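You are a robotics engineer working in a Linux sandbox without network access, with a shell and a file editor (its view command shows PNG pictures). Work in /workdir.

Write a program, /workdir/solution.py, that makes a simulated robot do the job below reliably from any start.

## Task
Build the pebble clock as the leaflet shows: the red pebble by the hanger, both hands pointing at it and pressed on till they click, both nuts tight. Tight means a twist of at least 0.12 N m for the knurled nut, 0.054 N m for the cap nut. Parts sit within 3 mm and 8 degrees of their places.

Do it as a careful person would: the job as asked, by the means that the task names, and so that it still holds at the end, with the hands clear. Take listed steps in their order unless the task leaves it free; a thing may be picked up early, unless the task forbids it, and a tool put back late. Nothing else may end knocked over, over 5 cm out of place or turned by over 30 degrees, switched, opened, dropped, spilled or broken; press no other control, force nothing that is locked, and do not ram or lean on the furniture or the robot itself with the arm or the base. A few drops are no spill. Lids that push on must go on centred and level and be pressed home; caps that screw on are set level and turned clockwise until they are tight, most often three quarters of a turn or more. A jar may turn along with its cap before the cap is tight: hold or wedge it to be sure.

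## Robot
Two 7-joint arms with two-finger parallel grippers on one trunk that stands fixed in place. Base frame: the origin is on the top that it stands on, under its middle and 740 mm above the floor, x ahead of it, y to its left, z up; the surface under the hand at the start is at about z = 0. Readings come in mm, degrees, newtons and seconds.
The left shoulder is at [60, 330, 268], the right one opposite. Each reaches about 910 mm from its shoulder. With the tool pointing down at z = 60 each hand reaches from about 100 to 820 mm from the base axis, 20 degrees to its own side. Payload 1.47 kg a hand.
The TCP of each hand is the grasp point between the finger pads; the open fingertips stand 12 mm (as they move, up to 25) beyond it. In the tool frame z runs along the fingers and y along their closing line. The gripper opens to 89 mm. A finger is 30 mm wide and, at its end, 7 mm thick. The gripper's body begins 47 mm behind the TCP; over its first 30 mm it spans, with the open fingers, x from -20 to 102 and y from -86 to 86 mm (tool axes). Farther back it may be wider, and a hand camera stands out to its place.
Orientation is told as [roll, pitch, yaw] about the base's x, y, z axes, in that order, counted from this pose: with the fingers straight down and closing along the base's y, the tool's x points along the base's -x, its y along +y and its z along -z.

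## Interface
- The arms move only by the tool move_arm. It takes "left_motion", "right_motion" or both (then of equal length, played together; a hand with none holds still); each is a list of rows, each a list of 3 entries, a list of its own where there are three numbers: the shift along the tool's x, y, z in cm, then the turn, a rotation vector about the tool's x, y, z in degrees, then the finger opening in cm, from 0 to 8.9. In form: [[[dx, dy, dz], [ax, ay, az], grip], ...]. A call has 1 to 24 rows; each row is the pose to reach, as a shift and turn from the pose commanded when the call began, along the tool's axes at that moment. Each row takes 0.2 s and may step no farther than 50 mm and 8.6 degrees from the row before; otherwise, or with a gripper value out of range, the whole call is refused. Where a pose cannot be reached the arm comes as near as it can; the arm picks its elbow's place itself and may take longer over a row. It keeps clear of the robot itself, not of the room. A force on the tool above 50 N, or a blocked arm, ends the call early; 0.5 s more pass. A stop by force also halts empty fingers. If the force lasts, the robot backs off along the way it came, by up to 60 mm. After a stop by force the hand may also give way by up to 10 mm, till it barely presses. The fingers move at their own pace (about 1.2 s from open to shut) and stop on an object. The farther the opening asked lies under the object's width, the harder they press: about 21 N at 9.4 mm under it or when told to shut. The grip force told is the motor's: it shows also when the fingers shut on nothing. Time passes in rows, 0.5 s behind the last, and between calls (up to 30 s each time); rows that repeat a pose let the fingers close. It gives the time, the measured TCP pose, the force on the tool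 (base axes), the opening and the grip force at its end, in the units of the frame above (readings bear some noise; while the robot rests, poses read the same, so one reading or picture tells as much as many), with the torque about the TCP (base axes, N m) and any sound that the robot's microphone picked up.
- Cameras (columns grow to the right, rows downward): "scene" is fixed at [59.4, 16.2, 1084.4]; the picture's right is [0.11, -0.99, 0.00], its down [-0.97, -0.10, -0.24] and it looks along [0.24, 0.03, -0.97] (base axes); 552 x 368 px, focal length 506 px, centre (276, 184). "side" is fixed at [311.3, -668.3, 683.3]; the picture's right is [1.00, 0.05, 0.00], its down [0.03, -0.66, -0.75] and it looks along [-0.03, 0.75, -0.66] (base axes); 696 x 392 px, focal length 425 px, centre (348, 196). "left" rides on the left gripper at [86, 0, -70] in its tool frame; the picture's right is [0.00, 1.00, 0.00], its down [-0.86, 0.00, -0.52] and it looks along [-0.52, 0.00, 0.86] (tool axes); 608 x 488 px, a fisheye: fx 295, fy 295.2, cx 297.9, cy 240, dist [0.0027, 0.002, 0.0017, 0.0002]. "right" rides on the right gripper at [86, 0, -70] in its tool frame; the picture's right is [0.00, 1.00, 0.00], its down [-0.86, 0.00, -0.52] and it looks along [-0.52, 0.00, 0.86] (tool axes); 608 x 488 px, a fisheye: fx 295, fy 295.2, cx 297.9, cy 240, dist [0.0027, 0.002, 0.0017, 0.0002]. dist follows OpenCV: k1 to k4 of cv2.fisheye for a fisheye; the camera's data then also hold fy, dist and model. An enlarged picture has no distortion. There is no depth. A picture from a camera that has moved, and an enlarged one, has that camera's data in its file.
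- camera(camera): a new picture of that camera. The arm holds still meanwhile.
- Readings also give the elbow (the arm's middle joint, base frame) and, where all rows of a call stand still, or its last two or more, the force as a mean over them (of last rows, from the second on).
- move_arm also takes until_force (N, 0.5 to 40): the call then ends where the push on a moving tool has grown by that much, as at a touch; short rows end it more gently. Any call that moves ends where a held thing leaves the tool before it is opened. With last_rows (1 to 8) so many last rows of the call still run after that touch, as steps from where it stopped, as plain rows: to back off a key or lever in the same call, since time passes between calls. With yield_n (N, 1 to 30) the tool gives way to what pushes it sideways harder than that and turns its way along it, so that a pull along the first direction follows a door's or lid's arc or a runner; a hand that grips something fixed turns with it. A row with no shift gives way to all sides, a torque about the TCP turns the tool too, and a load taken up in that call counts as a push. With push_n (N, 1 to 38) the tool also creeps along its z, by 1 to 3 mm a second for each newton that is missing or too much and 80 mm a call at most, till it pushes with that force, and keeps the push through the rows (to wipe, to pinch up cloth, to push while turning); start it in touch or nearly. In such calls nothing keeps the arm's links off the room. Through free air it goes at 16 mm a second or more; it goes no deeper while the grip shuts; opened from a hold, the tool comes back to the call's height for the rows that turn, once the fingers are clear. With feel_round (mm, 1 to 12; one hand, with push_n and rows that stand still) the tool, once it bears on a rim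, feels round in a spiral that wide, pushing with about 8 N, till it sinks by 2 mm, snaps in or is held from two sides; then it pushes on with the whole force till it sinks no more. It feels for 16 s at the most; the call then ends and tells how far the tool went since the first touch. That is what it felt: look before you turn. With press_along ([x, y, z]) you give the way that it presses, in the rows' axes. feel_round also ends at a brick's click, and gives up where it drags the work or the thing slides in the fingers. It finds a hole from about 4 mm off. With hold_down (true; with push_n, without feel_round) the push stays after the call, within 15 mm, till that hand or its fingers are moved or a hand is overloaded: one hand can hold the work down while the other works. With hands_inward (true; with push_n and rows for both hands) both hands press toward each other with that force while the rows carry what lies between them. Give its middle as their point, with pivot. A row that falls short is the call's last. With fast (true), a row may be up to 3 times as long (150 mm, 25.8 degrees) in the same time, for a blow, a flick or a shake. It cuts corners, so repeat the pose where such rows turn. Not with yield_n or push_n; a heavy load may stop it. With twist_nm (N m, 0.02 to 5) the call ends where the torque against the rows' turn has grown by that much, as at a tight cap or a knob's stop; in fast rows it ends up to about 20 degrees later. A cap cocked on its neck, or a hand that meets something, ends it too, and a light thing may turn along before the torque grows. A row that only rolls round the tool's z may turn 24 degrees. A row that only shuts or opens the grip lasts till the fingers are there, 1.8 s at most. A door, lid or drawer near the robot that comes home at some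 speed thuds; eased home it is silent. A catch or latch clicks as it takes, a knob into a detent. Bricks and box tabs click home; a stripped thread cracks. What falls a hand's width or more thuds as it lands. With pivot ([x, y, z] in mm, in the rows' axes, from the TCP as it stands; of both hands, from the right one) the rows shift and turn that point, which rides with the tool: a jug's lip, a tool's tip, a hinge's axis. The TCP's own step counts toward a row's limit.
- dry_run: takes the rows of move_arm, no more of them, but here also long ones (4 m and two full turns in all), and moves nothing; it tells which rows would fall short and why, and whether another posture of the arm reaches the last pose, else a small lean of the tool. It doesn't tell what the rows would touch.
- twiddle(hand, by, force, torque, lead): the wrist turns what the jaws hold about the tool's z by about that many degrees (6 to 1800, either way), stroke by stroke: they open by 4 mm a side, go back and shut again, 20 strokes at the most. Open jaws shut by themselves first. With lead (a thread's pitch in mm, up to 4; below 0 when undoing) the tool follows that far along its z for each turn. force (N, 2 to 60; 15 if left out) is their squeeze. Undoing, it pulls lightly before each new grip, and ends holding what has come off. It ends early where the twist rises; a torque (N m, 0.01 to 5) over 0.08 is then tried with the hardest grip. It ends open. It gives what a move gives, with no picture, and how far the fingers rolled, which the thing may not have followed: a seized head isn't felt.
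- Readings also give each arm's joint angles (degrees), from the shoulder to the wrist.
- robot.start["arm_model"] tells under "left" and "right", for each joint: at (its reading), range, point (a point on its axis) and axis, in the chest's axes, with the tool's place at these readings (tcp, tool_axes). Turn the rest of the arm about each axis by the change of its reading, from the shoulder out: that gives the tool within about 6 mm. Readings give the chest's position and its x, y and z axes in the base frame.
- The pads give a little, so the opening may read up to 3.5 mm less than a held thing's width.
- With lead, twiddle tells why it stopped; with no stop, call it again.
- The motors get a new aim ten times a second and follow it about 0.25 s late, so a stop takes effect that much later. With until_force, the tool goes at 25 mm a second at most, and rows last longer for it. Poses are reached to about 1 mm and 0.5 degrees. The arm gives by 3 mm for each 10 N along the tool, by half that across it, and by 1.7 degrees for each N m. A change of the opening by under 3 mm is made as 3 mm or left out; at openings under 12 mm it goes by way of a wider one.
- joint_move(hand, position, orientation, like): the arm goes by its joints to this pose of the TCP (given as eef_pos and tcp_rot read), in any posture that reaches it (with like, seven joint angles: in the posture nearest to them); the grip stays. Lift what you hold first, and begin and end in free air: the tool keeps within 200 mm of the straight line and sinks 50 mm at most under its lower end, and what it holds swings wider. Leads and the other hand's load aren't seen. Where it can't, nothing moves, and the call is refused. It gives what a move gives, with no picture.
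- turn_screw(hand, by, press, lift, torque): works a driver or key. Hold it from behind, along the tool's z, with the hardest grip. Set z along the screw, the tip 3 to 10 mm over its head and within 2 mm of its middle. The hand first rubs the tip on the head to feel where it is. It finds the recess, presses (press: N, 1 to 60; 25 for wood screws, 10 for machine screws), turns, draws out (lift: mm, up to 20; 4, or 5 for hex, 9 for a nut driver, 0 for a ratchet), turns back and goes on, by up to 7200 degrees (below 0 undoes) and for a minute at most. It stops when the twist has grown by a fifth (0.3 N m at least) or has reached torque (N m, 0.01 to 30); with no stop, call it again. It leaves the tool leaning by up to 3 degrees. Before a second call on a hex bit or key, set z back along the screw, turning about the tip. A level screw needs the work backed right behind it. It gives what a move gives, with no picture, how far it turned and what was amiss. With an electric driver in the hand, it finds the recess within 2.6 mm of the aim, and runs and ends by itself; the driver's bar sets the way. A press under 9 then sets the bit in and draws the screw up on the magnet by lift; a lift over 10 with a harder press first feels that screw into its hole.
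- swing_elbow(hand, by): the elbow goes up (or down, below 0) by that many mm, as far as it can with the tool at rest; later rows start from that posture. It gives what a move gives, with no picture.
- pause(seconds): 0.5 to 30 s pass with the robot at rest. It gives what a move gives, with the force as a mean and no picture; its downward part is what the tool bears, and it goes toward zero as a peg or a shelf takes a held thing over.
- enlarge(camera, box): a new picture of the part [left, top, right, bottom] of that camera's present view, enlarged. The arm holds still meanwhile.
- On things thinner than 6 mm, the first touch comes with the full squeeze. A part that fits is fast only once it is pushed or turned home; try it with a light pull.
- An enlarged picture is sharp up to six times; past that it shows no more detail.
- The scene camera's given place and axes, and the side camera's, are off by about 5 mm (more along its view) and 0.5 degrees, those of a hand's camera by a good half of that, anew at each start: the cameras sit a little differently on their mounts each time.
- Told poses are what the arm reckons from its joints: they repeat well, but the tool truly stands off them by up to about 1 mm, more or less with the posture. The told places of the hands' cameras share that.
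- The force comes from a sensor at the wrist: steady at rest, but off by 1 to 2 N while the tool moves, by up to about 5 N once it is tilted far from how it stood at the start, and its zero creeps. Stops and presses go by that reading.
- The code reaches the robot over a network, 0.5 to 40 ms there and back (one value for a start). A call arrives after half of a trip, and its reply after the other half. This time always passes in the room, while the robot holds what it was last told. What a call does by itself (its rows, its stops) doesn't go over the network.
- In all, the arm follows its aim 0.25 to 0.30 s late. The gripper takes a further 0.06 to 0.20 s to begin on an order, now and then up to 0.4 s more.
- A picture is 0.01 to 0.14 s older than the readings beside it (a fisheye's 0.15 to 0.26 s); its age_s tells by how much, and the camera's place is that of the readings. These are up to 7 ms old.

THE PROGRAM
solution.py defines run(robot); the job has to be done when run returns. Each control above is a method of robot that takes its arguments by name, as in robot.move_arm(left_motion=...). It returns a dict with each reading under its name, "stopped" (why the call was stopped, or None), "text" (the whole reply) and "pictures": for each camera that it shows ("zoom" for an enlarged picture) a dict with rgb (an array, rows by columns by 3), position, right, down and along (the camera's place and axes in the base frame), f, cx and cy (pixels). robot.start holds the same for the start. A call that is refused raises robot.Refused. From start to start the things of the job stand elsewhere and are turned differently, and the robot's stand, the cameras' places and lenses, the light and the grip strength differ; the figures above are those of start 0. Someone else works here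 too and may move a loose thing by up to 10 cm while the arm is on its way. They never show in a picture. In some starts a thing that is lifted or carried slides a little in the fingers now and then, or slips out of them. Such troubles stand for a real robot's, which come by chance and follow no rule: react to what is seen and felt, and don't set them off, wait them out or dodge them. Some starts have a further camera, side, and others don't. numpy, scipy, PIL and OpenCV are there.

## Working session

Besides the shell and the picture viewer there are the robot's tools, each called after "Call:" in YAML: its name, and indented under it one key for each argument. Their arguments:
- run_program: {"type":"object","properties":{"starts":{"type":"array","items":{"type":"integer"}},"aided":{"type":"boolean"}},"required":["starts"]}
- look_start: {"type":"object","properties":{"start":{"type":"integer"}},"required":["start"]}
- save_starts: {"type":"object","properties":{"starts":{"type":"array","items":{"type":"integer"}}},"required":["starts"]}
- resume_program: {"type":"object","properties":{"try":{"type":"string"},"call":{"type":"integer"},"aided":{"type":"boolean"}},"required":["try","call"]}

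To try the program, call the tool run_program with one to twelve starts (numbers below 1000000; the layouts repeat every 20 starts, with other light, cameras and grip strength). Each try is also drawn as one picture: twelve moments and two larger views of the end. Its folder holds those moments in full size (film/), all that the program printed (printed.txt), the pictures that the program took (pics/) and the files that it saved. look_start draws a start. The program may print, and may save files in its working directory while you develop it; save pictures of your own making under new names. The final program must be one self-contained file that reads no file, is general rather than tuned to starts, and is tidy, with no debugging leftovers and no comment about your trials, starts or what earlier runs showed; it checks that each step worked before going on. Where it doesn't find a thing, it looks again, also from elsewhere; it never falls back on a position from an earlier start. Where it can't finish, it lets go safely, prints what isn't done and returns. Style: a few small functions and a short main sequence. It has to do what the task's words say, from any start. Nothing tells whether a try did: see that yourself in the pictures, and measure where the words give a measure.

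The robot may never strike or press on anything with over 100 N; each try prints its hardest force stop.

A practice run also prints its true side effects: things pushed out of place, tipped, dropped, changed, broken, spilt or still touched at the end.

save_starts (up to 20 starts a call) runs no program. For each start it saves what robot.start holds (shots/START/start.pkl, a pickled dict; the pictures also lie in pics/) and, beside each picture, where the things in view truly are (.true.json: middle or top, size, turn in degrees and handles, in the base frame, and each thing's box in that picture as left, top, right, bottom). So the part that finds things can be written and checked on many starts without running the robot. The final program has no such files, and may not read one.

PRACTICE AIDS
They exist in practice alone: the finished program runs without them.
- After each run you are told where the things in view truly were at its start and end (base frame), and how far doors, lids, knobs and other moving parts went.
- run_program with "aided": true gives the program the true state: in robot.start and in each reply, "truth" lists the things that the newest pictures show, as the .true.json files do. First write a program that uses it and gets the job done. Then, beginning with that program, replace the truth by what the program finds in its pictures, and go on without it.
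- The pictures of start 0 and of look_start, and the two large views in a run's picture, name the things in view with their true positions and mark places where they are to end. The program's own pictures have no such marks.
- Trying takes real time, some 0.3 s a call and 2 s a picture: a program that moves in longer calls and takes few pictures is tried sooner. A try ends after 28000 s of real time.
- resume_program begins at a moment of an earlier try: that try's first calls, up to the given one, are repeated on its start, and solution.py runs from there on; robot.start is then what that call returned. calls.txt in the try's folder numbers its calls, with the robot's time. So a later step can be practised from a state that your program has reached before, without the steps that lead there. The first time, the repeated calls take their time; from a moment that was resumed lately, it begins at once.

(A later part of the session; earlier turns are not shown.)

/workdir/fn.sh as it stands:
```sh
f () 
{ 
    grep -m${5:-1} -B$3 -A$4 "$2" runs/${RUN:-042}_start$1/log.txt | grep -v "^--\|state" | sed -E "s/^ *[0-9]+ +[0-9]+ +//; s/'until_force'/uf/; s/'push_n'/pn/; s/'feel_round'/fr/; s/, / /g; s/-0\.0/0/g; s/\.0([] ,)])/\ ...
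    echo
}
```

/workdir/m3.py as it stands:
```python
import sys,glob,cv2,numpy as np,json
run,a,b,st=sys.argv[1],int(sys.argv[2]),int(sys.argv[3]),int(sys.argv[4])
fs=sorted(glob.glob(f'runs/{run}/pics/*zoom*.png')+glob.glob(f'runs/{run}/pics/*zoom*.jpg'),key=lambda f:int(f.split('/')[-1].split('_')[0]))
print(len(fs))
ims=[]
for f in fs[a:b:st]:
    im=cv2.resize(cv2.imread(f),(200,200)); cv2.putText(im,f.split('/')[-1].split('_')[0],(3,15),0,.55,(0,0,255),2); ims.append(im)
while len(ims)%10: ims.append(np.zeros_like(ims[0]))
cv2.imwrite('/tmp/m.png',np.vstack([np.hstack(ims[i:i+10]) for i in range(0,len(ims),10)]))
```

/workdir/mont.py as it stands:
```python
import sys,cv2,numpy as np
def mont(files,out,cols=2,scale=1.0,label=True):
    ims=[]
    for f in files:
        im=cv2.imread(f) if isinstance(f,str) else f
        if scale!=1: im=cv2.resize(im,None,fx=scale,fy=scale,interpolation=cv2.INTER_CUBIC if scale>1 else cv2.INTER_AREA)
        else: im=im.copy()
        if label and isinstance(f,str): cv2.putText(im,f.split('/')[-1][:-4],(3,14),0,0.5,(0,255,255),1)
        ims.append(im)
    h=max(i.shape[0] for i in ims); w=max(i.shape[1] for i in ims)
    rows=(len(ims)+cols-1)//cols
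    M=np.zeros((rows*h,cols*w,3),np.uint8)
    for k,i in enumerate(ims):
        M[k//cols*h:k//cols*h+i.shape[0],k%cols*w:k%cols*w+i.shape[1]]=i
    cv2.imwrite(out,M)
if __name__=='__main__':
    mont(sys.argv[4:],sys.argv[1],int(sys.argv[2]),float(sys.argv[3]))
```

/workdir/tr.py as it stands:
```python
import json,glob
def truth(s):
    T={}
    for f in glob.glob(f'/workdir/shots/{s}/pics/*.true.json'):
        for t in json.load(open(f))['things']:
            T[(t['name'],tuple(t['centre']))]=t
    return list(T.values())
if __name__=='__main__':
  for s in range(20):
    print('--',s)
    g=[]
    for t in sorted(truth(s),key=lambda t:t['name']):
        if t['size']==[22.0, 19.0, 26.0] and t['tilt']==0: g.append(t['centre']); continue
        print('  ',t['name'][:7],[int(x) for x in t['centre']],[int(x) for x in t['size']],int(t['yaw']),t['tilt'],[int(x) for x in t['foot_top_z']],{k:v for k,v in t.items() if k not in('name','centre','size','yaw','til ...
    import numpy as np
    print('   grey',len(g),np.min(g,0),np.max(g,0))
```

View /tmp/m.png

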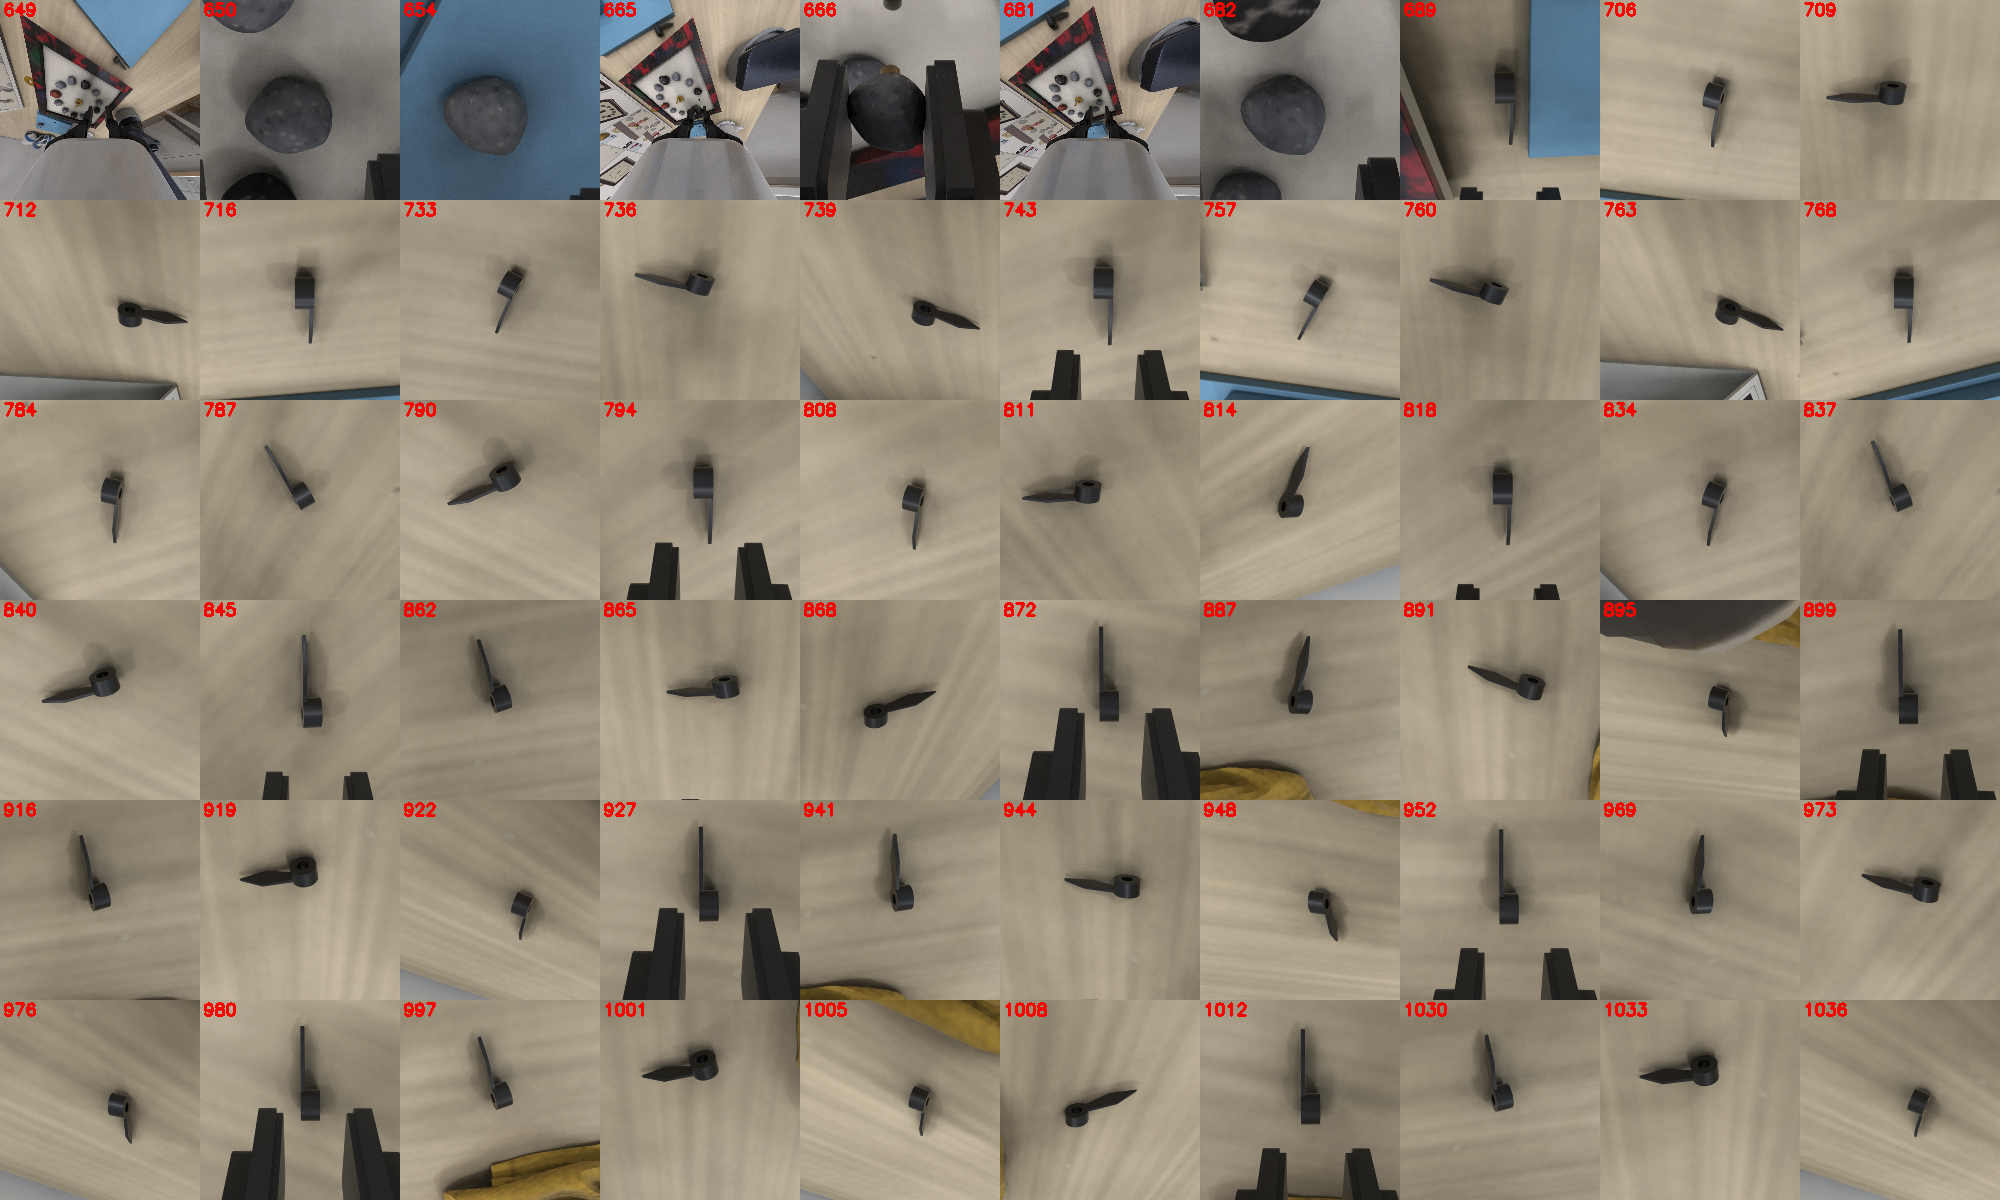

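```bash
cd /workdir && . ./fn.sh; grep -h "PLAN hour\|PLAN minute" runs/04[2-6]_start*/log.txt | grep -v " t[0-9] h\| t[12][0-9] h" | cut -c1-230; RUN=045 W=200 f 42 'PLAN hour' 0 24; cat off.py; python3 m3.py 047_start202 270 330 1
```

```text
 827  1004 PLAN hour h [205.7, -157.2, 7.6] t90 h95 r yaw -85 lean -20 roll 0 off 13.9 depth -2.6 w 9.0 hold -2.6 -> None [534.0, -247.0, 31.0] yaw -145 tip 40 t50 short 1.3 cost [inf, 65.7] 1.4s
1010  1250 PLAN hour h [199.6, -124.7, 7.9] t90 h177 r yaw -183 lean -10 roll 0 off 11.4 depth -1.9 w 9.0 hold -1.9 -> None [463.0, -272.0, 32.0] yaw -183 tip 40 t50 short 0.0 cost [inf, 56.6] 1.7s
1046  1303 PLAN hour h [476.3, -249.7, 7.5] t90 h169 r yaw -190 lean -20 roll -0 off 8.4 depth 3.4 w 9.0 hold 3.4 -> None [539.0, -327.0, 32.0] yaw -190 tip 40 t50 short 0.0 cost [inf, 27.6] 1.2s
1084  1350 PLAN hour h [552.6, -307.9, 7.3] t89 h163 r yaw -197 lean 0 roll -1 off 7.0 depth 1.4 w 9.0 hold 1.4 -> None [449.0, -253.0, 31.0] yaw -197 tip 41 t49 short 4.6 cost [inf, 41.2] 1.4s
1117  1391 PLAN hour h [460.8, -236.2, 7.7] t89 h160 r yaw -200 lean -20 roll -1 off 8.4 depth 3.4 w 9.0 hold 3.4 -> None [522.0, -310.0, 31.0] yaw -200 tip 41 t49 short 0.0 cost [inf, 27.7] 1.2s
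1153  1438 PLAN hour h [539.6, -298.0, 7.5] t90 h149 r yaw -211 lean -10 roll -0 off 0.7 depth 0.4 w 9.0 hold 0.4 -> None [541.0, -238.0, 31.0] yaw -211 tip 40 t50 short 0.8 cost [inf, 32.0] 1.1s
 871  1020 PLAN hour h [205.5, -158.2, 7.5] t91 h95 r yaw -84 lean -20 roll 1 off 13.9 depth -2.6 w 9.0 hold -2.6 -> None [528.0, -246.0, 31.0] yaw -159 tip 39 t51 short 1.1 cost [inf, 66.9] 3.1s
1014  1214 PLAN hour h [251.7, -118.1, 7.9] t90 h172 r yaw -188 lean -10 roll -0 off 11.4 depth -1.9 w 9.0 hold -1.9 -> None [506.0, -270.0, 32.0] yaw -188 tip 40 t50 short 0.0 cost [inf, 46.2] 2.9s
1047  1259 PLAN hour h [521.9, -248.5, 7.6] t90 h166 r yaw -194 lean -20 roll -0 off 8.4 depth 3.4 w 9.0 hold 3.4 -> None [546.0, -361.0, 32.0] yaw -164 tip 40 t50 short 0.0 cost [inf, 28.1] 1.6s
1078  1302 PLAN hour h [550.6, -335.0, 7.7] t91 h-173 r yaw -173 lean -20 roll 1 off 8.4 depth 3.4 w 9.0 hold 3.4 -> None [513.0, -269.0, 32.0] yaw -173 tip 39 t51 short 0.0 cost [inf, 28.6] 1.5s
1109  1346 PLAN hour h [522.4, -244.7, 7.8] t90 h179 r yaw -181 lean -20 roll 0 off 8.4 depth 3.4 w 9.0 hold 3.4 -> None [545.0, -345.0, 32.0] yaw -166 tip 40 t50 short 0.0 cost [inf, 27.7] 1.5s
1142  1391 PLAN hour h [551.5, -321.7, 7.6] t90 h-174 r yaw -174 lean -20 roll 0 off 8.4 depth 3.4 w 9.0 hold 3.4 -> None [543.0, -254.0, 32.0] yaw -174 tip 40 t50 short 0.0 cost [inf, 27.4] 1.3s
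1173  1440 PLAN hour h [552.5, -234.0, 7.4] t90 h177 l yaw -183 lean 54 roll 0 off -10.2 depth -2.4 w 9.0 hold -2.4 -> None [546.0, 365.0, 31.0] yaw -18 tip 40 t50 short 1.4 cost [inf, 119.2] 1.3s
1236  1121 PLAN hour h [200.8, -124.2, 7.7] t91 h178 r yaw -183 lean -10 roll 1 off 11.4 depth -1.9 w 9.0 hold -1.9 -> None [463.0, -271.0, 33.0] yaw -183 tip 39 t51 short 0.0 cost [inf, 55.7] 4.0s
1279  1174 PLAN hour h [475.7, -250.0, 7.6] t90 h171 r yaw -189 lean -20 roll -0 off 8.4 depth 3.4 w 9.0 hold 3.4 -> None [540.0, -327.0, 32.0] yaw -189 tip 40 t50 short 0.0 cost [inf, 27.3] 2.1s
1329  1223 PLAN hour h [554.9, -306.5, 7.4] t89 h163 r yaw -197 lean 0 roll -1 off -0.0 depth 1.4 w 9.0 hold 1.4 -> None [456.0, -255.0, 31.0] yaw -197 tip 41 t49 short 4.5 cost [inf, 39.4] 2.2s
1372  1270 PLAN hour h [460.5, -235.2, 7.5] t89 h160 r yaw -200 lean -20 roll -1 off 8.4 depth 2.5 w 9.0 hold 2.5 -> None [537.0, -266.0, 32.0] yaw -200 tip 41 t49 short 0.0 cost [inf, 28.5] 1.8s
1413  1317 PLAN hour h [556.3, -249.1, 7.2] t90 h149 r yaw -211 lean 0 roll -0 off 0.0 depth 0.3 w 9.0 hold 0.3 -> None [542.0, -374.0, 31.0] yaw -211 tip 40 t50 short 3.5 cost [inf, 38.8] 4.6s
1452  1364 PLAN hour h [551.9, -357.6, 7.9] t90 h146 r yaw -214 lean -10 roll 0 off 7.7 depth 0.4 w 9.0 hold 0.4 -> None [535.0, -264.0, 31.0] yaw -214 tip 40 t50 short 0.7 cost [inf, 33.1] 1.9s
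1492  1415 PLAN hour h [554.8, -251.3, 7.3] t86 h139 r yaw -220 lean -10 roll -4 off 0.7 depth 1.5 w 9.0 hold 1.5 -> None [506.0, -346.0, 31.0] yaw -175 tip 44 t46 short 2.5 cost [inf, 37.0] 1.6s
1531  1460 PLAN hour h [505.7, -323.8, 7.8] t90 h179 r yaw -181 lean -20 roll 0 off 8.4 depth 3.4 w 9.0 hold 3.4 -> None [541.0, -253.0, 32.0] yaw -181 tip 40 t50 short 0.0 cost [inf, 27.4] 1.7s
1570  1510 PLAN hour h [553.1, -230.9, 7.3] t91 h170 r yaw -190 lean 0 roll 1 off 0.0 depth 0.3 w 9.0 hold 0.3 -> None [517.0, -330.0, 31.0] yaw -190 tip 39 t51 short 3.2 cost [inf, 59.1] 1.7s
1608  1558 PLAN hour h [519.7, -312.9, 7.3] t89 h169 r yaw -191 lean -10 roll -1 off 0.7 depth 1.5 w 9.0 hold 1.5 -> None [546.0, -255.0, 31.0] yaw -191 tip 41 t49 short 1.7 cost [inf, 32.1] 2.0s
1649  1609 PLAN hour h [552.5, -236.6, 7.4] t89 h163 r yaw -197 lean 0 roll -1 off 0.0 depth 1.4 w 9.0 hold 1.4 -> None [546.0, -345.0, 31.0] yaw -197 tip 41 t49 short 4.4 cost [inf, 39.1] 1.8s
1687  1656 PLAN hour h [551.5, -324.6, 7.5] t89 h161 r yaw -199 lean 0 roll -1 off 0.0 depth 1.4 w 9.0 hold 1.4 -> None [530.0, -254.0, 31.0] yaw -199 tip 41 t49 short 4.5 cost [inf, 39.5] 2.0s
1726  1708 PLAN hour h [537.0, -234.6, 7.5] t90 h157 r yaw -203 lean -10 roll -0 off 0.7 depth 0.4 w 9.0 hold 0.4 -> None [543.0, -374.0, 31.0] yaw -203 tip 40 t50 short 0.8 cost [inf, 31.8] 1.6s
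1761  1753 PLAN hour h [553.5, -355.1, 7.6] t90 h151 r yaw -209 lean 0 roll 0 off 0.0 depth 0.3 w 9.0 hold 0.3 -> None [542.0, -269.0, 31.0] yaw -209 tip 40 t50 short 3.5 cost [inf, 38.6] 1.6s
1797  1803 PLAN hour h [552.3, -251.5, 7.4] t90 h148 r yaw -212 lean -10 roll -0 off 9.7 depth 0.4 w 9.0 hold 0.4 -> None [533.0, -398.0, 31.0] yaw -212 tip 40 t50 short 0.8 cost [inf, 33.5] 1.6s
1833  1848 PLAN hour h [555.2, -385.8, 7.5] t90 h141 r yaw -219 lean -10 roll 0 off 9.7 depth 0.4 w 9.0 hold 0.4 -> None [533.0, -291.0, 31.0] yaw -219 tip 40 t50 short 0.7 cost [inf, 33.6] 1.9s
1871  1901 PLAN hour h [555.3, -281.6, 7.7] t91 h134 r yaw -227 lean 0 roll 1 off 0.0 depth 0.3 w 9.0 hold 0.3 -> None [539.0, -386.0, 31.0] yaw -227 tip 39 t51 short 3.2 cost [inf, 39.1] 1.5s
1338  1218 PLAN hour h [314.0, 135.5, 42.5] t37 h-116 r yaw -82 lean 0 roll 16 off -12.5 depth 2.0 w 14.9 hold 2.0 -> [0.0, 0.0] [320.0, 116.0, 73.0] yaw -74 tip 34 t0 short 0.0 cost [83.0, 50.4] 2.5s
1592  1293 PLAN hour h [202.9, -157.4, 7.9] t90 h95 r yaw -85 lean -20 roll -0 off 13.9 depth -2.6 w 9.0 hold -2.6 -> None [528.0, -246.0, 31.0] yaw -160 tip 40 t50 short 1.4 cost [inf, 66.6] 1.9s
PLAN hour h [200.8 -124.2 7.7] t91 h178 r yaw -183 lean -10 roll 1 off 11.4 depth -1.9 w 9 hold -1.9 -> None [463 -271 33] yaw -183 tip 39 t51 short 0 cost [inf 55.7] 4.0s
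#608 l 3 {} [158.2 63.6 120.1] [0 0 66] F [-0.5 -0.3 0.5] g31.2/0 [z6 t90 y-2] head pan tilt: [-0.4 65.7]
#611 r 3 {} [259.9 -560 299.9] [0 0 -180] F [0.3 -0.6 0.1] g18.0/0 [z6 t90 y-2] head pan tilt: [-0.4 65.7]
inspect #614 hour h [200.8 -124.2 7.7] t91 h178 n 113 sc 0.82 fill 0.98 OK ('d' [-0.2 -0.1 0] [0 0 0]) | true d[0.3 -0.8 0.2] t90 y-2.0
#615 r 3 {} [194.6 -123.1 101.6] [1 -10 177] F [0.5 -0.3 0.3] g18.0/0 [z6 t90 y-2] head pan tilt: [-0.4 65.7]
#616 r 3 {} [193.3 -122.2 101.3] [0 -10 177] F [0.6 -0.7 0.1] g18.0/0 [z6 t90 y-2] head pan tilt: [-0.4 65.7]
#617 r 3 {} [194.8 -122.1 102.2] [1 -10 177] F [0.6 -0.4 0.1] g18.0/0 [z6 t90 y-2] head pan tilt: [-0.4 65.7]
#618 r 3 {} [193.7 -123.1 101.3] [1 -10 177] F [0.6 -0.5 0.3] g18.0/0 [z6 t90 y-2] head pan tilt: [-0.4 65.7]
#619 r 3 {uf: 4} [194 -124.5 35.8] [1 -10 177] F [0.7 -0.6 0.2] g18.0/0 [z6 t90 y-2] head pan tilt: [-0.4 65.7]
#620 r 1 {} [193.9 -124.5 35.7] [1 -10 177] F [0.7 -0.5 0.2] g9.2/28 [z7 t90 y1] head pan tilt: [-0.4 65.7]
#621 r 3 {uf: 6} [194.2 -122.4 110.8] [1 -10 177] F [0.6 -0.8 -0.2] g9.2/28 [z82 t90 y1] head pan tilt: [-0.4 65.7]
#624 r 3 {uf: 3} [462.2 -270.8 32.6] [-39 0 178] F [0.6 -1 0.5] g9.2/28 [z9 t50 y65] head pan tilt: [-0.4 65.7]
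#625 r 1 {} [463.2 -271.2 32.2] [-39 0 178] F [0.8 -0.6 0.3] g18.4/0 [z6 t90 y-9] head pan tilt: [-0.4 65.7]
#626 r 5 {} [459.3 -332.6 107.7] [-39 0 178] F [0.7 -0.6 0.3] g18.4/0 [z6 t90 y-9] head pan tilt: [-0.4 65.7]
#627 r 3 {} [459.4 -332.3 119.9] [-39 0 178] F [1 -0.4 0.5] g88.8/0 [z6 t90 y-9] head pan tilt: [-0.4 65.7]
#629 r 4 {} [476 -320.8 115.7] [0 0 -170] F [0.7 -0.5 0.3] g88.8/0 [z6 t90 y-9] head pan tilt: [-0.4 65.7]
locate dark [475 -255 12] 3 r [('bla' 0 0.14) ('gre' 0 0.17) ('hou' 0.79 0.69)] -> hour h [475.7 -250 7.6] t90 h171 | true d[0.5 -0.6 0.3] t90 y-9 12s
PLAN hour h [475.7 -250 7.6] t90 h171 r yaw -189 lean -20 roll -0 off 8.4 depth 3.4 w 9 hold 3.4 -> None [540 -327 32] yaw -189 tip 40 t50 short 0 cost [inf 27.3] 2.1s
#637 r 7 {} [385.4 -274.5 319.9] [0 -20 100] F [0.8 -0.5 0.6] g18.0/0 [z6 t90 y-9] head pan tilt: [-0.4 65.7]
#639 r 8 {} [474.8 -250 102.6] [0 -20 171] F [1 -0.7 0.5] g18.0/0 [z6 t90 y-9] head pan tilt: [-0.4 65.7]
inspect #640 hour h [475.7 -250 7.6] t90 h171 n 103 sc 0.89 fill 0.97 OK ('d' [0.2 -0.1 -0.1] [0 -1 0]) | true d[0.7 -0.7 0.1] t90 y-9.0
#641 r 3 {} [474.9 -249.9 102.6] [0 -20 171] F [0.5 -0.5 0.4] g18.0/0 [z6 t90 y-9] head pan tilt: [-0.4 65.7]
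#642 r 3 {} [475.9 -249.9 102.5] [0 -20 171] F [0.4 -1 0.2] g18.0/0 [z6 t90 y-9] head pan tilt: [-0.4 65.7]
#643 r 3 {} [474.7 -250.7 103.4] [0 -20 170] F [0.5 -0.9 0.1] g18.0/0 [z6 t90 y-9] head pan tilt: [-0.4 65.7]

import glob,pickle,time,sys
exec(''.join(open(f).read() for f in sorted(glob.glob('/workdir/src/[a-g]_*.py'))))
from tr import truth
from mont import mont
class FA:
    def __init__(s): s.mount=np.zeros(6); s.bias=np.zeros(3); s.white=np.full(3,200.)
    def pose(s): return s._p
    def gap(s): return s._g
def old(f,arm,gap=88.8):
    d=pickle.load(open(f,'rb')); arm._p=d['pose']; arm._g=gap; A=d['A']
    return View(dict(rgb=d['rgb'],f=d['f'],cx=d['c'][0],cy=d['c'][1],position=d['p'],right=A[:,0],down=A[:,1],along=A[:,2]),arm)
def white(views,dial):
    for a in set(v.arm for v in views): whiten(a,dial,views)
def fake(s):
    r=SimpleNamespace(start=pickle.load(open(f'shots/{s}/start.pkl','rb')),Refused=KeyError); return Builder(r)
def undump(f):
    D,more=pickle.load(open(f,'rb')); V=[]
    for d in D:
        v=View.__new__(View); a=FA(); a.white=d['white']; v.arm=a; v.rgb=(d['rgb'] if d['rgb'].ndim==3 else cv2.imdecode(d['rgb'],1)).astype(np.float32); v.shape=v.rgb.shape[:2]; v.f=d['f']; v.centre=d['c']; v.p=d['p']; v.A=d['A']; v.pose=d['pose']; v.gap=d['gap']; v.hid=d['hid']; v.told=(v.p,v.A); v.dial=v.walls=np.ones(v.shape,bool); v.hidden=v.cover([grid(*box)@v.pose[1].T+v.pose[0] for box in gripper_boxes(v.gap)[:7]]); V.append(v)
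    return V,more
def draw(v,parts=(),mask=None):
    im=v.rgb[:,:,::-1].astype(np.uint8).copy()
    if mask is not None: cv2.drawContours(im,contours(mask),-1,(0,255,0),1)
    for q in parts:
        cv2.drawContours(im,contours(v.cover(q.pieces())),-1,(0,0,255),1)
    return im

def untab(d):
    t=Table(); t.dial=Dial(*d['dial']); t.blocks=d['blocks']; t.posts=d['posts']; t.loose=[Part(*x) for x in d['parts']]; return t
def load(run,n=None):
    import zlib,base64
    F=sorted(glob.glob(f'/workdir/runs/{run}*/*.state')); f=F[0] if n is None else F[n] if n<=0 else [x for x in F if x.endswith('%04d.state'%n)][0]
    d=pickle.loads(zlib.decompress(base64.b64decode(open(f,'rb').read()))); b=fake(int(f.split('_start')[1].split('/')[0])%20); t=b.table
    t.dial,t.blocks,t.posts=Dial(*d['dial']),d['blocks'],d['posts']; t.wall_heights=cv2.imdecode(np.frombuffer(d['walls'],np.uint8),0).astype(np.float32)*2
    t.loose=[Part(*q) for q in d['loose']]; t.fitted={k:Part(*q) for k,q in d['fitted'].items()}; return b
_pm=plan_move; COST=[]
def plan_move(*a):
    r=_pm(*a); COST.append(round(float(r[0]),1)); return r
def show(p):
    c=COST[:]; COST.clear()
    if p is None: return print('  none',c)
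    h=p.part.within(p.pick,p.grasp.R); b=h.pieces()[p.grasp.piece]; hold=min(min(15-abs(c[0]),TIP-c[2]) for c in [b[abs(b[:,1]-s)<.4].mean(0) for s in (b[:,1].min(),b[:,1].max())])
    q=p.arm.solve(p.place,p.R)
    print('  ',p.part.kind[:6],p.part.p.round(),'t%.0f'%p.part.tilt(),p.arm.name[0],'yaw %.0f lean %.0f off %.1f dep %.1f hold %.1f'%(heading(p.grasp.R[:,1])-90,p.grasp.lean,h.p[0],TIP-h.p[2],hold),'PEG' if p.grasp.piece else 'seat' if p.seat else 'rest',p.place.round(),'t%.0f'%h.moved(p.place,p.R).tilt(),c,q.round() if p.grasp.piece else '')
def plan(b,part):
    seats=[s for st in STEPS for s in st if s[0]==part.kind and s not in b.table.fitted]; t=time.time()
    p=plan_part(b.arms,b.table,part,seats,b.noise); show(p)
    if p and p.grasp.piece:
        held=part.within(p.pick,p.grasp.R); sol=[grid(*box)@p.R.T+p.place for box in gripper_boxes(6)]; b.table.take(part)
        show(plan_part([p.arm.other],b.table,held.moved(p.place,p.R),seats,b.noise,sol)); b.table.loose.append(part)
    return p

def first_survey(run):
    import json,zlib,base64
    d=glob.glob(f'/workdir/runs/{run}')[0]; st=pickle.loads(zlib.decompress(base64.b64decode(open(sorted(glob.glob(d+'/*.state'))[0],'rb').read())))
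    arms=[FA(),FA()]
    for a,x in zip(arms,st['arms']): a.mount,a.bias,a.white=x[:3]
    V=[]
    for k,z in enumerate(sorted(glob.glob(d+'/pics/*_zoom.json'),key=lambda s:int(s.split('/')[-1].split('_')[0]))[:8]):
        c=json.load(open(z)); c['rgb']=cv2.imread(z[:-4]+'png')[:,:,::-1]; a=arms[k//4]
        A=np.array([c['right'],c['down'],c['along']]).T
        # the tool pose is only roughly known from the picture: hide the lower rim
        a.solids=lambda:[]; v=View(c,a); v.hidden[-36:]=True; V.append(v)
    return V,Dial(*st['dial']),arms
336
```

View /tmp/m.png

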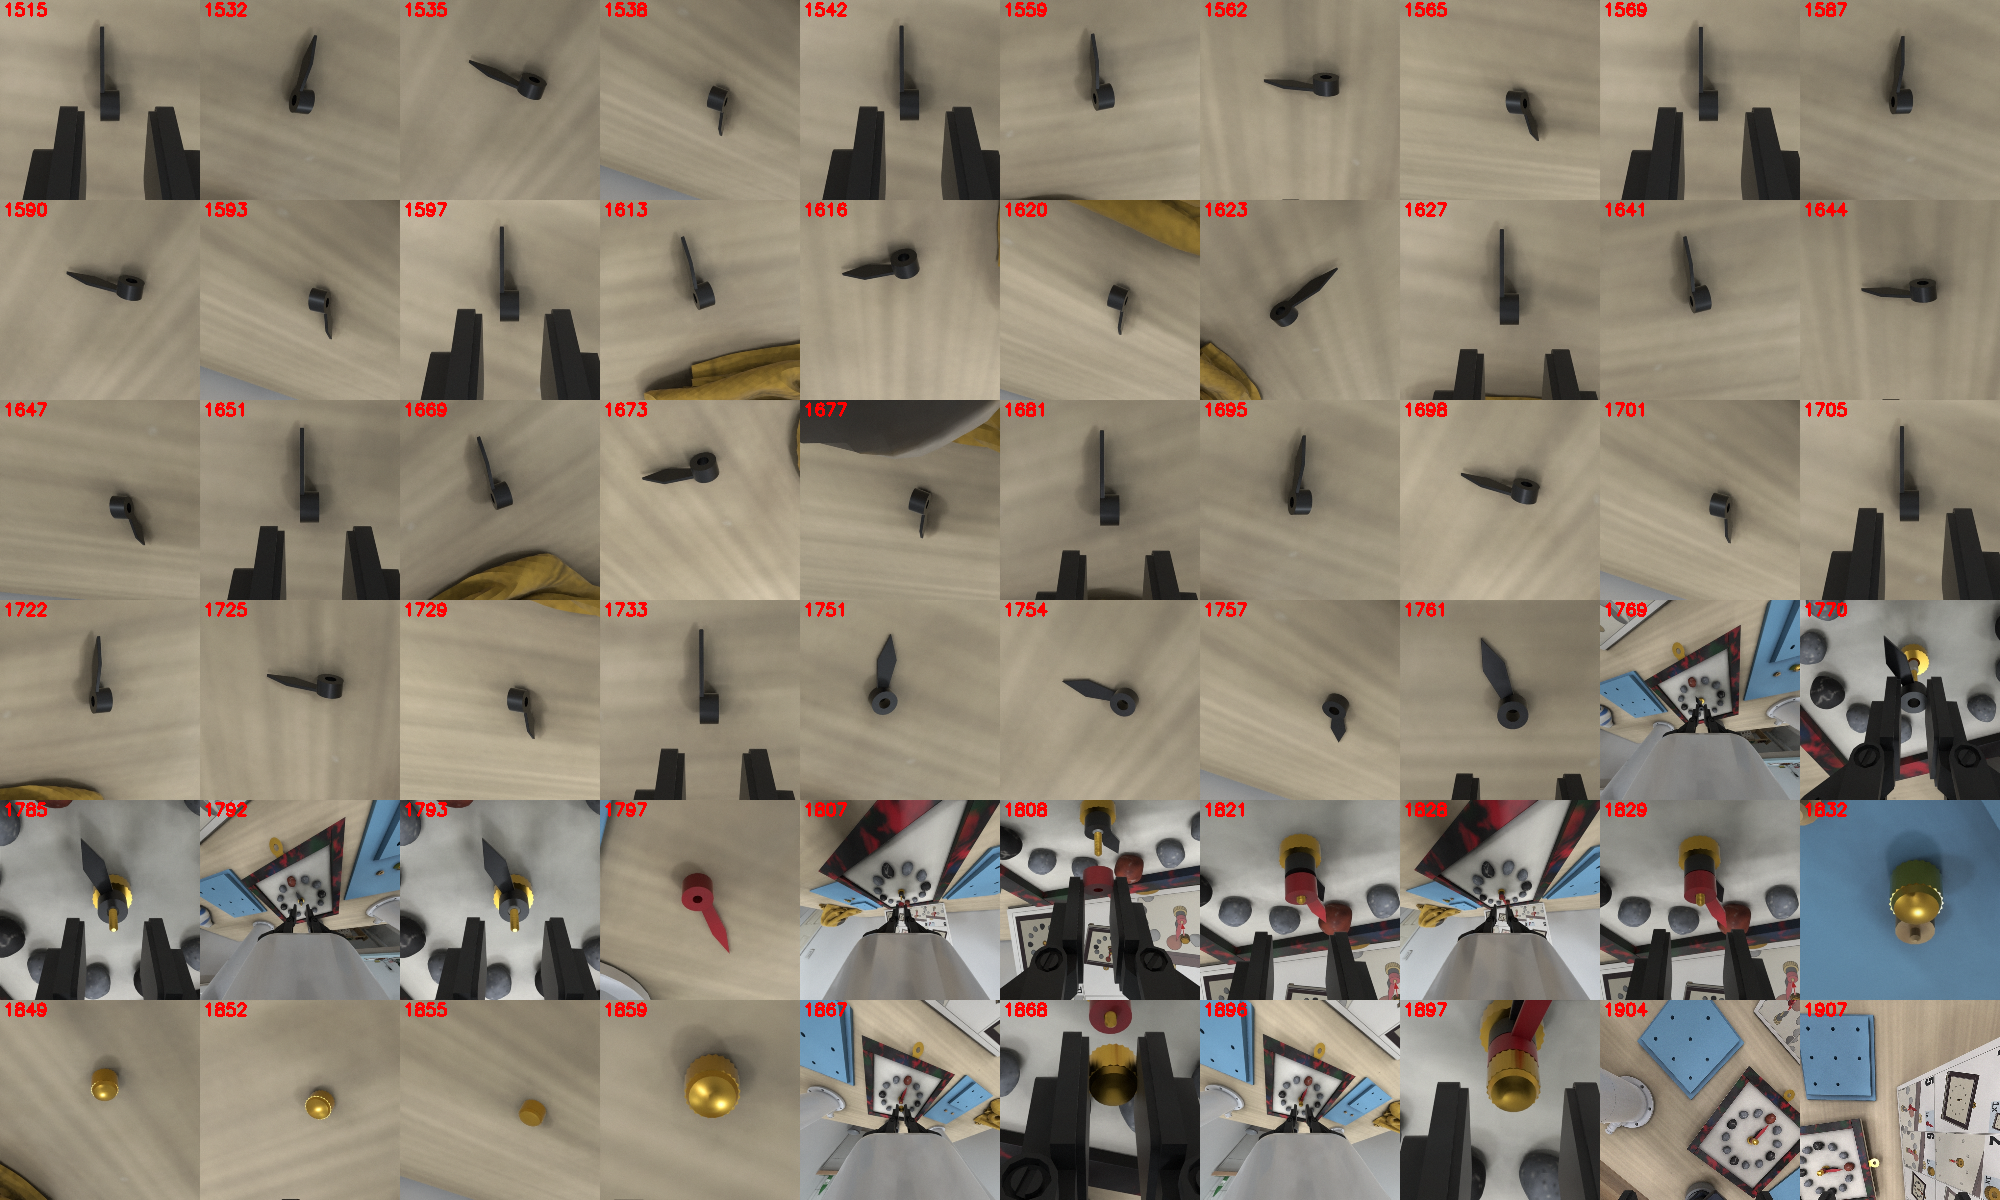

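```bash
cd /workdir && ls runs/045_start42/*.state | sed -n '14,20p' ; sed -n '618,628p' runs/045_start42/calls.txt; grep -n "PLAN hour" -A14 runs/045_start42/log.txt | grep -n "t50\|t49\|t51\|t46\|g18.4" | cut -c1-170 | head -40; for r in runs/04[2-6]_start*; do n=$(grep -c "PLAN hour.* t[89][0-9] h" $r/log.txt); [ $n -gt 0 ] && echo $r $n; done; grep -c PLAN runs/04[56]_start*/log.txt
```

```text
runs/045_start42/0607.state
runs/045_start42/0636.state
runs/045_start42/0662.state
runs/045_start42/0688.state
runs/045_start42/0711.state
runs/045_start42/0737.state
runs/045_start42/0763.state
618 1141.8 s move_arm
619 1145.2 s move_arm
620 1146.4 s move_arm
621 1150.2 s move_arm
622 1153.2 s joint_move
623 1154.3 s pause
624 1158.8 s move_arm
625 1159.7 s move_arm
626 1161.3 s move_arm
627 1163.2 s move_arm
628 1164.8 s joint_move
1:400:1236  1121 PLAN hour h [200.8, -124.2, 7.7] t91 h178 r yaw -183 lean -10 roll 1 off 11.4 depth -1.9 w 9.0 hold -1.9 -> None [463.0, -271.0, 33.0] yaw -183 tip 39 t5
12:411-1264  1158    #624 r 3 {'until_force': 3} [462.2, -270.8, 32.6] [-39.0, -0.0, 178.0] F [0.6, -1.0, 0.5] g9.2/28 [z9.0 t50 y65.0] head pan, tilt: [-0.4, 65.7]
13:412-1264  1159    #625 r 1 {} [463.2, -271.2, 32.2] [-39.0, -0.0, 178.0] F [0.8, -0.6, 0.3] g18.4/0 [z6.0 t90 y-9.0] head pan, tilt: [-0.4, 65.7]
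14:413-1265  1161    #626 r 5 {} [459.3, -332.6, 107.7] [-39.0, -0.0, 178.0] F [0.7, -0.6, 0.3] g18.4/0 [z6.0 t90 y-9.0] head pan, tilt: [-0.4, 65.7]
17:418:1279  1174 PLAN hour h [475.7, -250.0, 7.6] t90 h171 r yaw -189 lean -20 roll -0 off 8.4 depth 3.4 w 9.0 hold 3.4 -> None [540.0, -327.0, 32.0] yaw -189 tip 40 t50
28:429-1306  1206    #650 r 3 {'until_force': 3} [540.1, -327.7, 32.0] [-40.0, 0.0, 171.0] F [0.9, -0.7, 0.4] g9.2/28 [z10.0 t50 y47.0] head pan, tilt: [-0.4, 65.7]
33:435:1329  1223 PLAN hour h [554.9, -306.5, 7.4] t89 h163 r yaw -197 lean 0 roll -1 off -0.0 depth 1.4 w 9.0 hold 1.4 -> None [456.0, -255.0, 31.0] yaw -197 tip 41 t49 
43:445-1353  1254    #676 r 3 {'until_force': 3} [454.8, -254.7, 30.7] [-41.0, 0.0, 163.0] F [0.6, -0.9, 0.6] g9.2/28 [z13.0 t51 y65.0] head pan, tilt: [-0.4, 65.7]
49:452:1372  1270 PLAN hour h [460.5, -235.2, 7.5] t89 h160 r yaw -200 lean -20 roll -1 off 8.4 depth 2.5 w 9.0 hold 2.5 -> None [537.0, -266.0, 32.0] yaw -200 tip 41 t49
58:461-1394  1299    #700 r 1 {} [537.4, -266.0, 32.3] [-41.0, -0.0, 160.0] F [0.8, -1.2, 0.6] g18.4/0 [z6.0 t90 y-31.0] head pan, tilt: [-0.4, 65.7]
59:462-1394  1301    #701 r 5 {} [514.5, -327.4, 106.7] [-41.0, 0.0, 160.0] F [0.9, -1.1, 0.5] g18.4/0 [z6.0 t90 y-31.0] head pan, tilt: [-0.4, 65.7]
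63:466:1413  1317 PLAN hour h [556.3, -249.1, 7.2] t90 h149 r yaw -211 lean 0 roll -0 off 0.0 depth 0.3 w 9.0 hold 0.3 -> None [542.0, -374.0, 31.0] yaw -211 tip 40 t50 s
79:483:1452  1364 PLAN hour h [551.9, -357.6, 7.9] t90 h146 r yaw -214 lean -10 roll 0 off 7.7 depth 0.4 w 9.0 hold 0.4 -> None [535.0, -264.0, 31.0] yaw -214 tip 40 t50 
95:499:1492  1415 PLAN hour h [554.8, -251.3, 7.3] t86 h139 r yaw -220 lean -10 roll -4 off 0.7 depth 1.5 w 9.0 hold 1.5 -> None [506.0, -346.0, 31.0] yaw -175 tip 44 t46
107:511-1516  1446    #776 r 1 {} [505.2, -345.9, 30.4] [-44.0, -0.0, -176.0] F [0.8, -1.3, 0.3] g18.4/0 [z6.0 t90 y-1.0] head pan, tilt: [-0.4, 65.7]
108:512-1517  1447    #777 r 5 {} [510.9, -419.5, 106.9] [-44.0, -0.0, -176.0] F [0.7, -1.1, 0.5] g18.4/0 [z6.0 t90 y-1.0] head pan, tilt: [-0.4, 65.7]
111:517:1531  1460 PLAN hour h [505.7, -323.8, 7.8] t90 h179 r yaw -181 lean -20 roll 0 off 8.4 depth 3.4 w 9.0 hold 3.4 -> None [541.0, -253.0, 32.0] yaw -181 tip 40 t50
121:527-1553  1490    #801 r 3 {'until_force': 3} [541.0, -253.2, 31.7] [-40.0, 0.0, 178.0] F [1.2, -1.0, 0.3] g9.2/28 [z10.0 t50 y53.0] head pan, tilt: [-0.4, 65.7]
127:536:1570  1510 PLAN hour h [553.1, -230.9, 7.3] t91 h170 r yaw -190 lean 0 roll 1 off 0.0 depth 0.3 w 9.0 hold 0.3 -> None [517.0, -330.0, 31.0] yaw -190 tip 39 t51 s
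138:547-1593  1541    #828 r 3 {'until_force': 3} [516.6, -329.8, 31.5] [-38.0, 0.0, 170.0] F [0.6, -0.9, 0.2] g9.2/28 [z12.0 t50 y73.0] head pan, tilt: [-0.4, 65.7]
143:553:1608  1558 PLAN hour h [519.7, -312.9, 7.3] t89 h169 r yaw -191 lean -10 roll -1 off 0.7 depth 1.5 w 9.0 hold 1.5 -> None [546.0, -255.0, 31.0] yaw -191 tip 41 t4
153:563-1630  1588    #854 r 3 {'until_force': 3} [546.5, -254.3, 31.2] [-41.0, 0.0, 169.0] F [1.0, -0.7, 0.1] g9.2/28 [z11.0 t51 y55.0] head pan, tilt: [-0.4, 65.7]
159:572:1649  1609 PLAN hour h [552.5, -236.6, 7.4] t89 h163 r yaw -197 lean 0 roll -1 off 0.0 depth 1.4 w 9.0 hold 1.4 -> None [546.0, -345.0, 31.0] yaw -197 tip 41 t49 
169:582-1672  1639    #880 r 3 {'until_force': 3} [546.2, -343.9, 31.5] [-41.0, 0.0, 163.0] F [0.6, -0.8, 0.7] g9.2/28 [z12.0 t50 y65.0] head pan, tilt: [-0.4, 65.7]
175:588:1687  1656 PLAN hour h [551.5, -324.6, 7.5] t89 h161 r yaw -199 lean 0 roll -1 off 0.0 depth 1.4 w 9.0 hold 1.4 -> None [530.0, -254.0, 31.0] yaw -199 tip 41 t49 
185:598-1709  1687    #906 r 3 {'until_force': 3} [529.6, -253.7, 31.6] [-41.0, 0.0, 161.0] F [0.5, -1.0, 0.2] g9.2/28 [z13.0 t50 y63.0] head pan, tilt: [-0.4, 65.7]
191:610:1726  1708 PLAN hour h [537.0, -234.6, 7.5] t90 h157 r yaw -203 lean -10 roll -0 off 0.7 depth 0.4 w 9.0 hold 0.4 -> None [543.0, -374.0, 31.0] yaw -203 tip 40 t5
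192:611-1728  1714    #921 r 6 {} [446.4, -258.7, 260.4] [0.0, -20.0, 100.0] F [0.7, -0.8, 0.2] g18.4/0 [z6.0 t90 y-23.0] head pan, tilt: [-0.4, 65.7]
193:612-1729  1717    #923 r 7 {} [539.6, -237.8, 101.3] [-0.0, -10.0, 157.0] F [0.4, -0.8, 0.1] g18.4/0 [z6.0 t90 y-23.0] head pan, tilt: [-0.4, 65.7]
195:614-1731  1719    #925 r 3 {} [540.3, -236.1, 101.5] [-0.0, -10.0, 157.0] F [0.3, -0.8, 0.4] g18.4/0 [z6.0 t90 y-23.0] head pan, tilt: [-0.4, 65.7]
196:615-1731  1720    #926 r 3 {} [540.3, -237.0, 101.2] [-0.0, -10.0, 157.0] F [0.3, -0.7, 0.3] g18.4/0 [z6.0 t90 y-23.0] head pan, tilt: [-0.4, 65.7]
197:616-1733  1724    #927 r 3 {'until_force': 4} [539.9, -236.2, 31.8] [-0.0, -10.0, 157.0] F [0.8, -0.8, 0.0] g18.4/0 [z6.0 t90 y-23.0] head pan, tilt: [-0.4, 65.7]
200:619-1747  1737    #932 r 3 {'until_force': 3} [543.0, -374.3, 31.4] [-40.0, 0.0, 156.0] F [0.6, -0.8, 0.3] g9.2/28 [z9.0 t51 y43.0] head pan, tilt: [-0.4, 65.7]
206:625:1761  1753 PLAN hour h [553.5, -355.1, 7.6] t90 h151 r yaw -209 lean 0 roll 0 off 0.0 depth 0.3 w 9.0 hold 0.3 -> None [542.0, -269.0, 31.0] yaw -209 tip 40 t50 s
215:634-1782  1783    #957 r 3 {'until_force': 3} [542.4, -267.8, 31.5] [-40.0, -0.0, 151.0] F [0.7, -0.8, 0.5] g9.2/28 [z12.0 t50 y54.0] head pan, tilt: [-0.4, 65.7]
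216:635-1782  1785    #958 r 1 {} [542.4, -267.8, 31.5] [-40.0, -0.0, 151.0] F [0.4, -0.9, 0.6] g18.4/0 [z6.0 t90 y-32.0] head pan, tilt: [-0.4, 65.7]
217:636-1783  1786    #959 r 5 {} [510.6, -323.5, 107.9] [-40.0, -0.0, 151.0] F [0.5, -0.6, 0.3] g18.4/0 [z6.0 t90 y-32.0] head pan, tilt: [-0.4, 65.7]
221:640:1797  1803 PLAN hour h [552.3, -251.5, 7.4] t90 h148 r yaw -212 lean -10 roll -0 off 9.7 depth 0.4 w 9.0 hold 0.4 -> None [533.0, -398.0, 31.0] yaw -212 tip 40 t5
222:641-1799  1808    #970 r 3 {} [461.3, -274.2, 117.8] [0.0, -20.0, 100.0] F [0.7, -0.9, 0.2] g18.4/0 [z6.0 t90 y-32.0] head pan, tilt: [-0.4, 65.7]
224:643-1802  1812    #974 r 3 {} [546.8, -249.2, 101.4] [-0.0, -10.0, 148.0] F [0.5, -1.1, 0.2] g18.4/0 [z6.0 t90 y-32.0] head pan, tilt: [-0.4, 65.7]
runs/042_start10 1
runs/042_start2 5
runs/044_start30 1
runs/044_start31 6
runs/045_start42 17
runs/046_start70 1
runs/045_start39/log.txt:17
runs/045_start40/log.txt:18
runs/045_start41/log.txt:24
runs/045_start42/log.txt:37
runs/045_start44/log.txt:18
runs/045_start46/log.txt:16
runs/045_start47/log.txt:20
runs/045_start48/log.txt:16
runs/045_start51/log.txt:20
runs/045_start53/log.txt:17
runs/045_start59/log.txt:18
runs/045_start79/log.txt:16
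runs/046_start60/log.txt:18
runs/046_start61/log.txt:20
runs/046_start63/log.txt:16
runs/046_start65/log.txt:20
runs/046_start69/log.txt:16
runs/046_start70/log.txt:19
runs/046_start72/log.txt:16
runs/046_start74/log.txt:19
runs/046_start76/log.txt:17
runs/046_start77/log.txt:16
runs/046_start79/log.txt:18
runs/046_start99/log.txt:18
```

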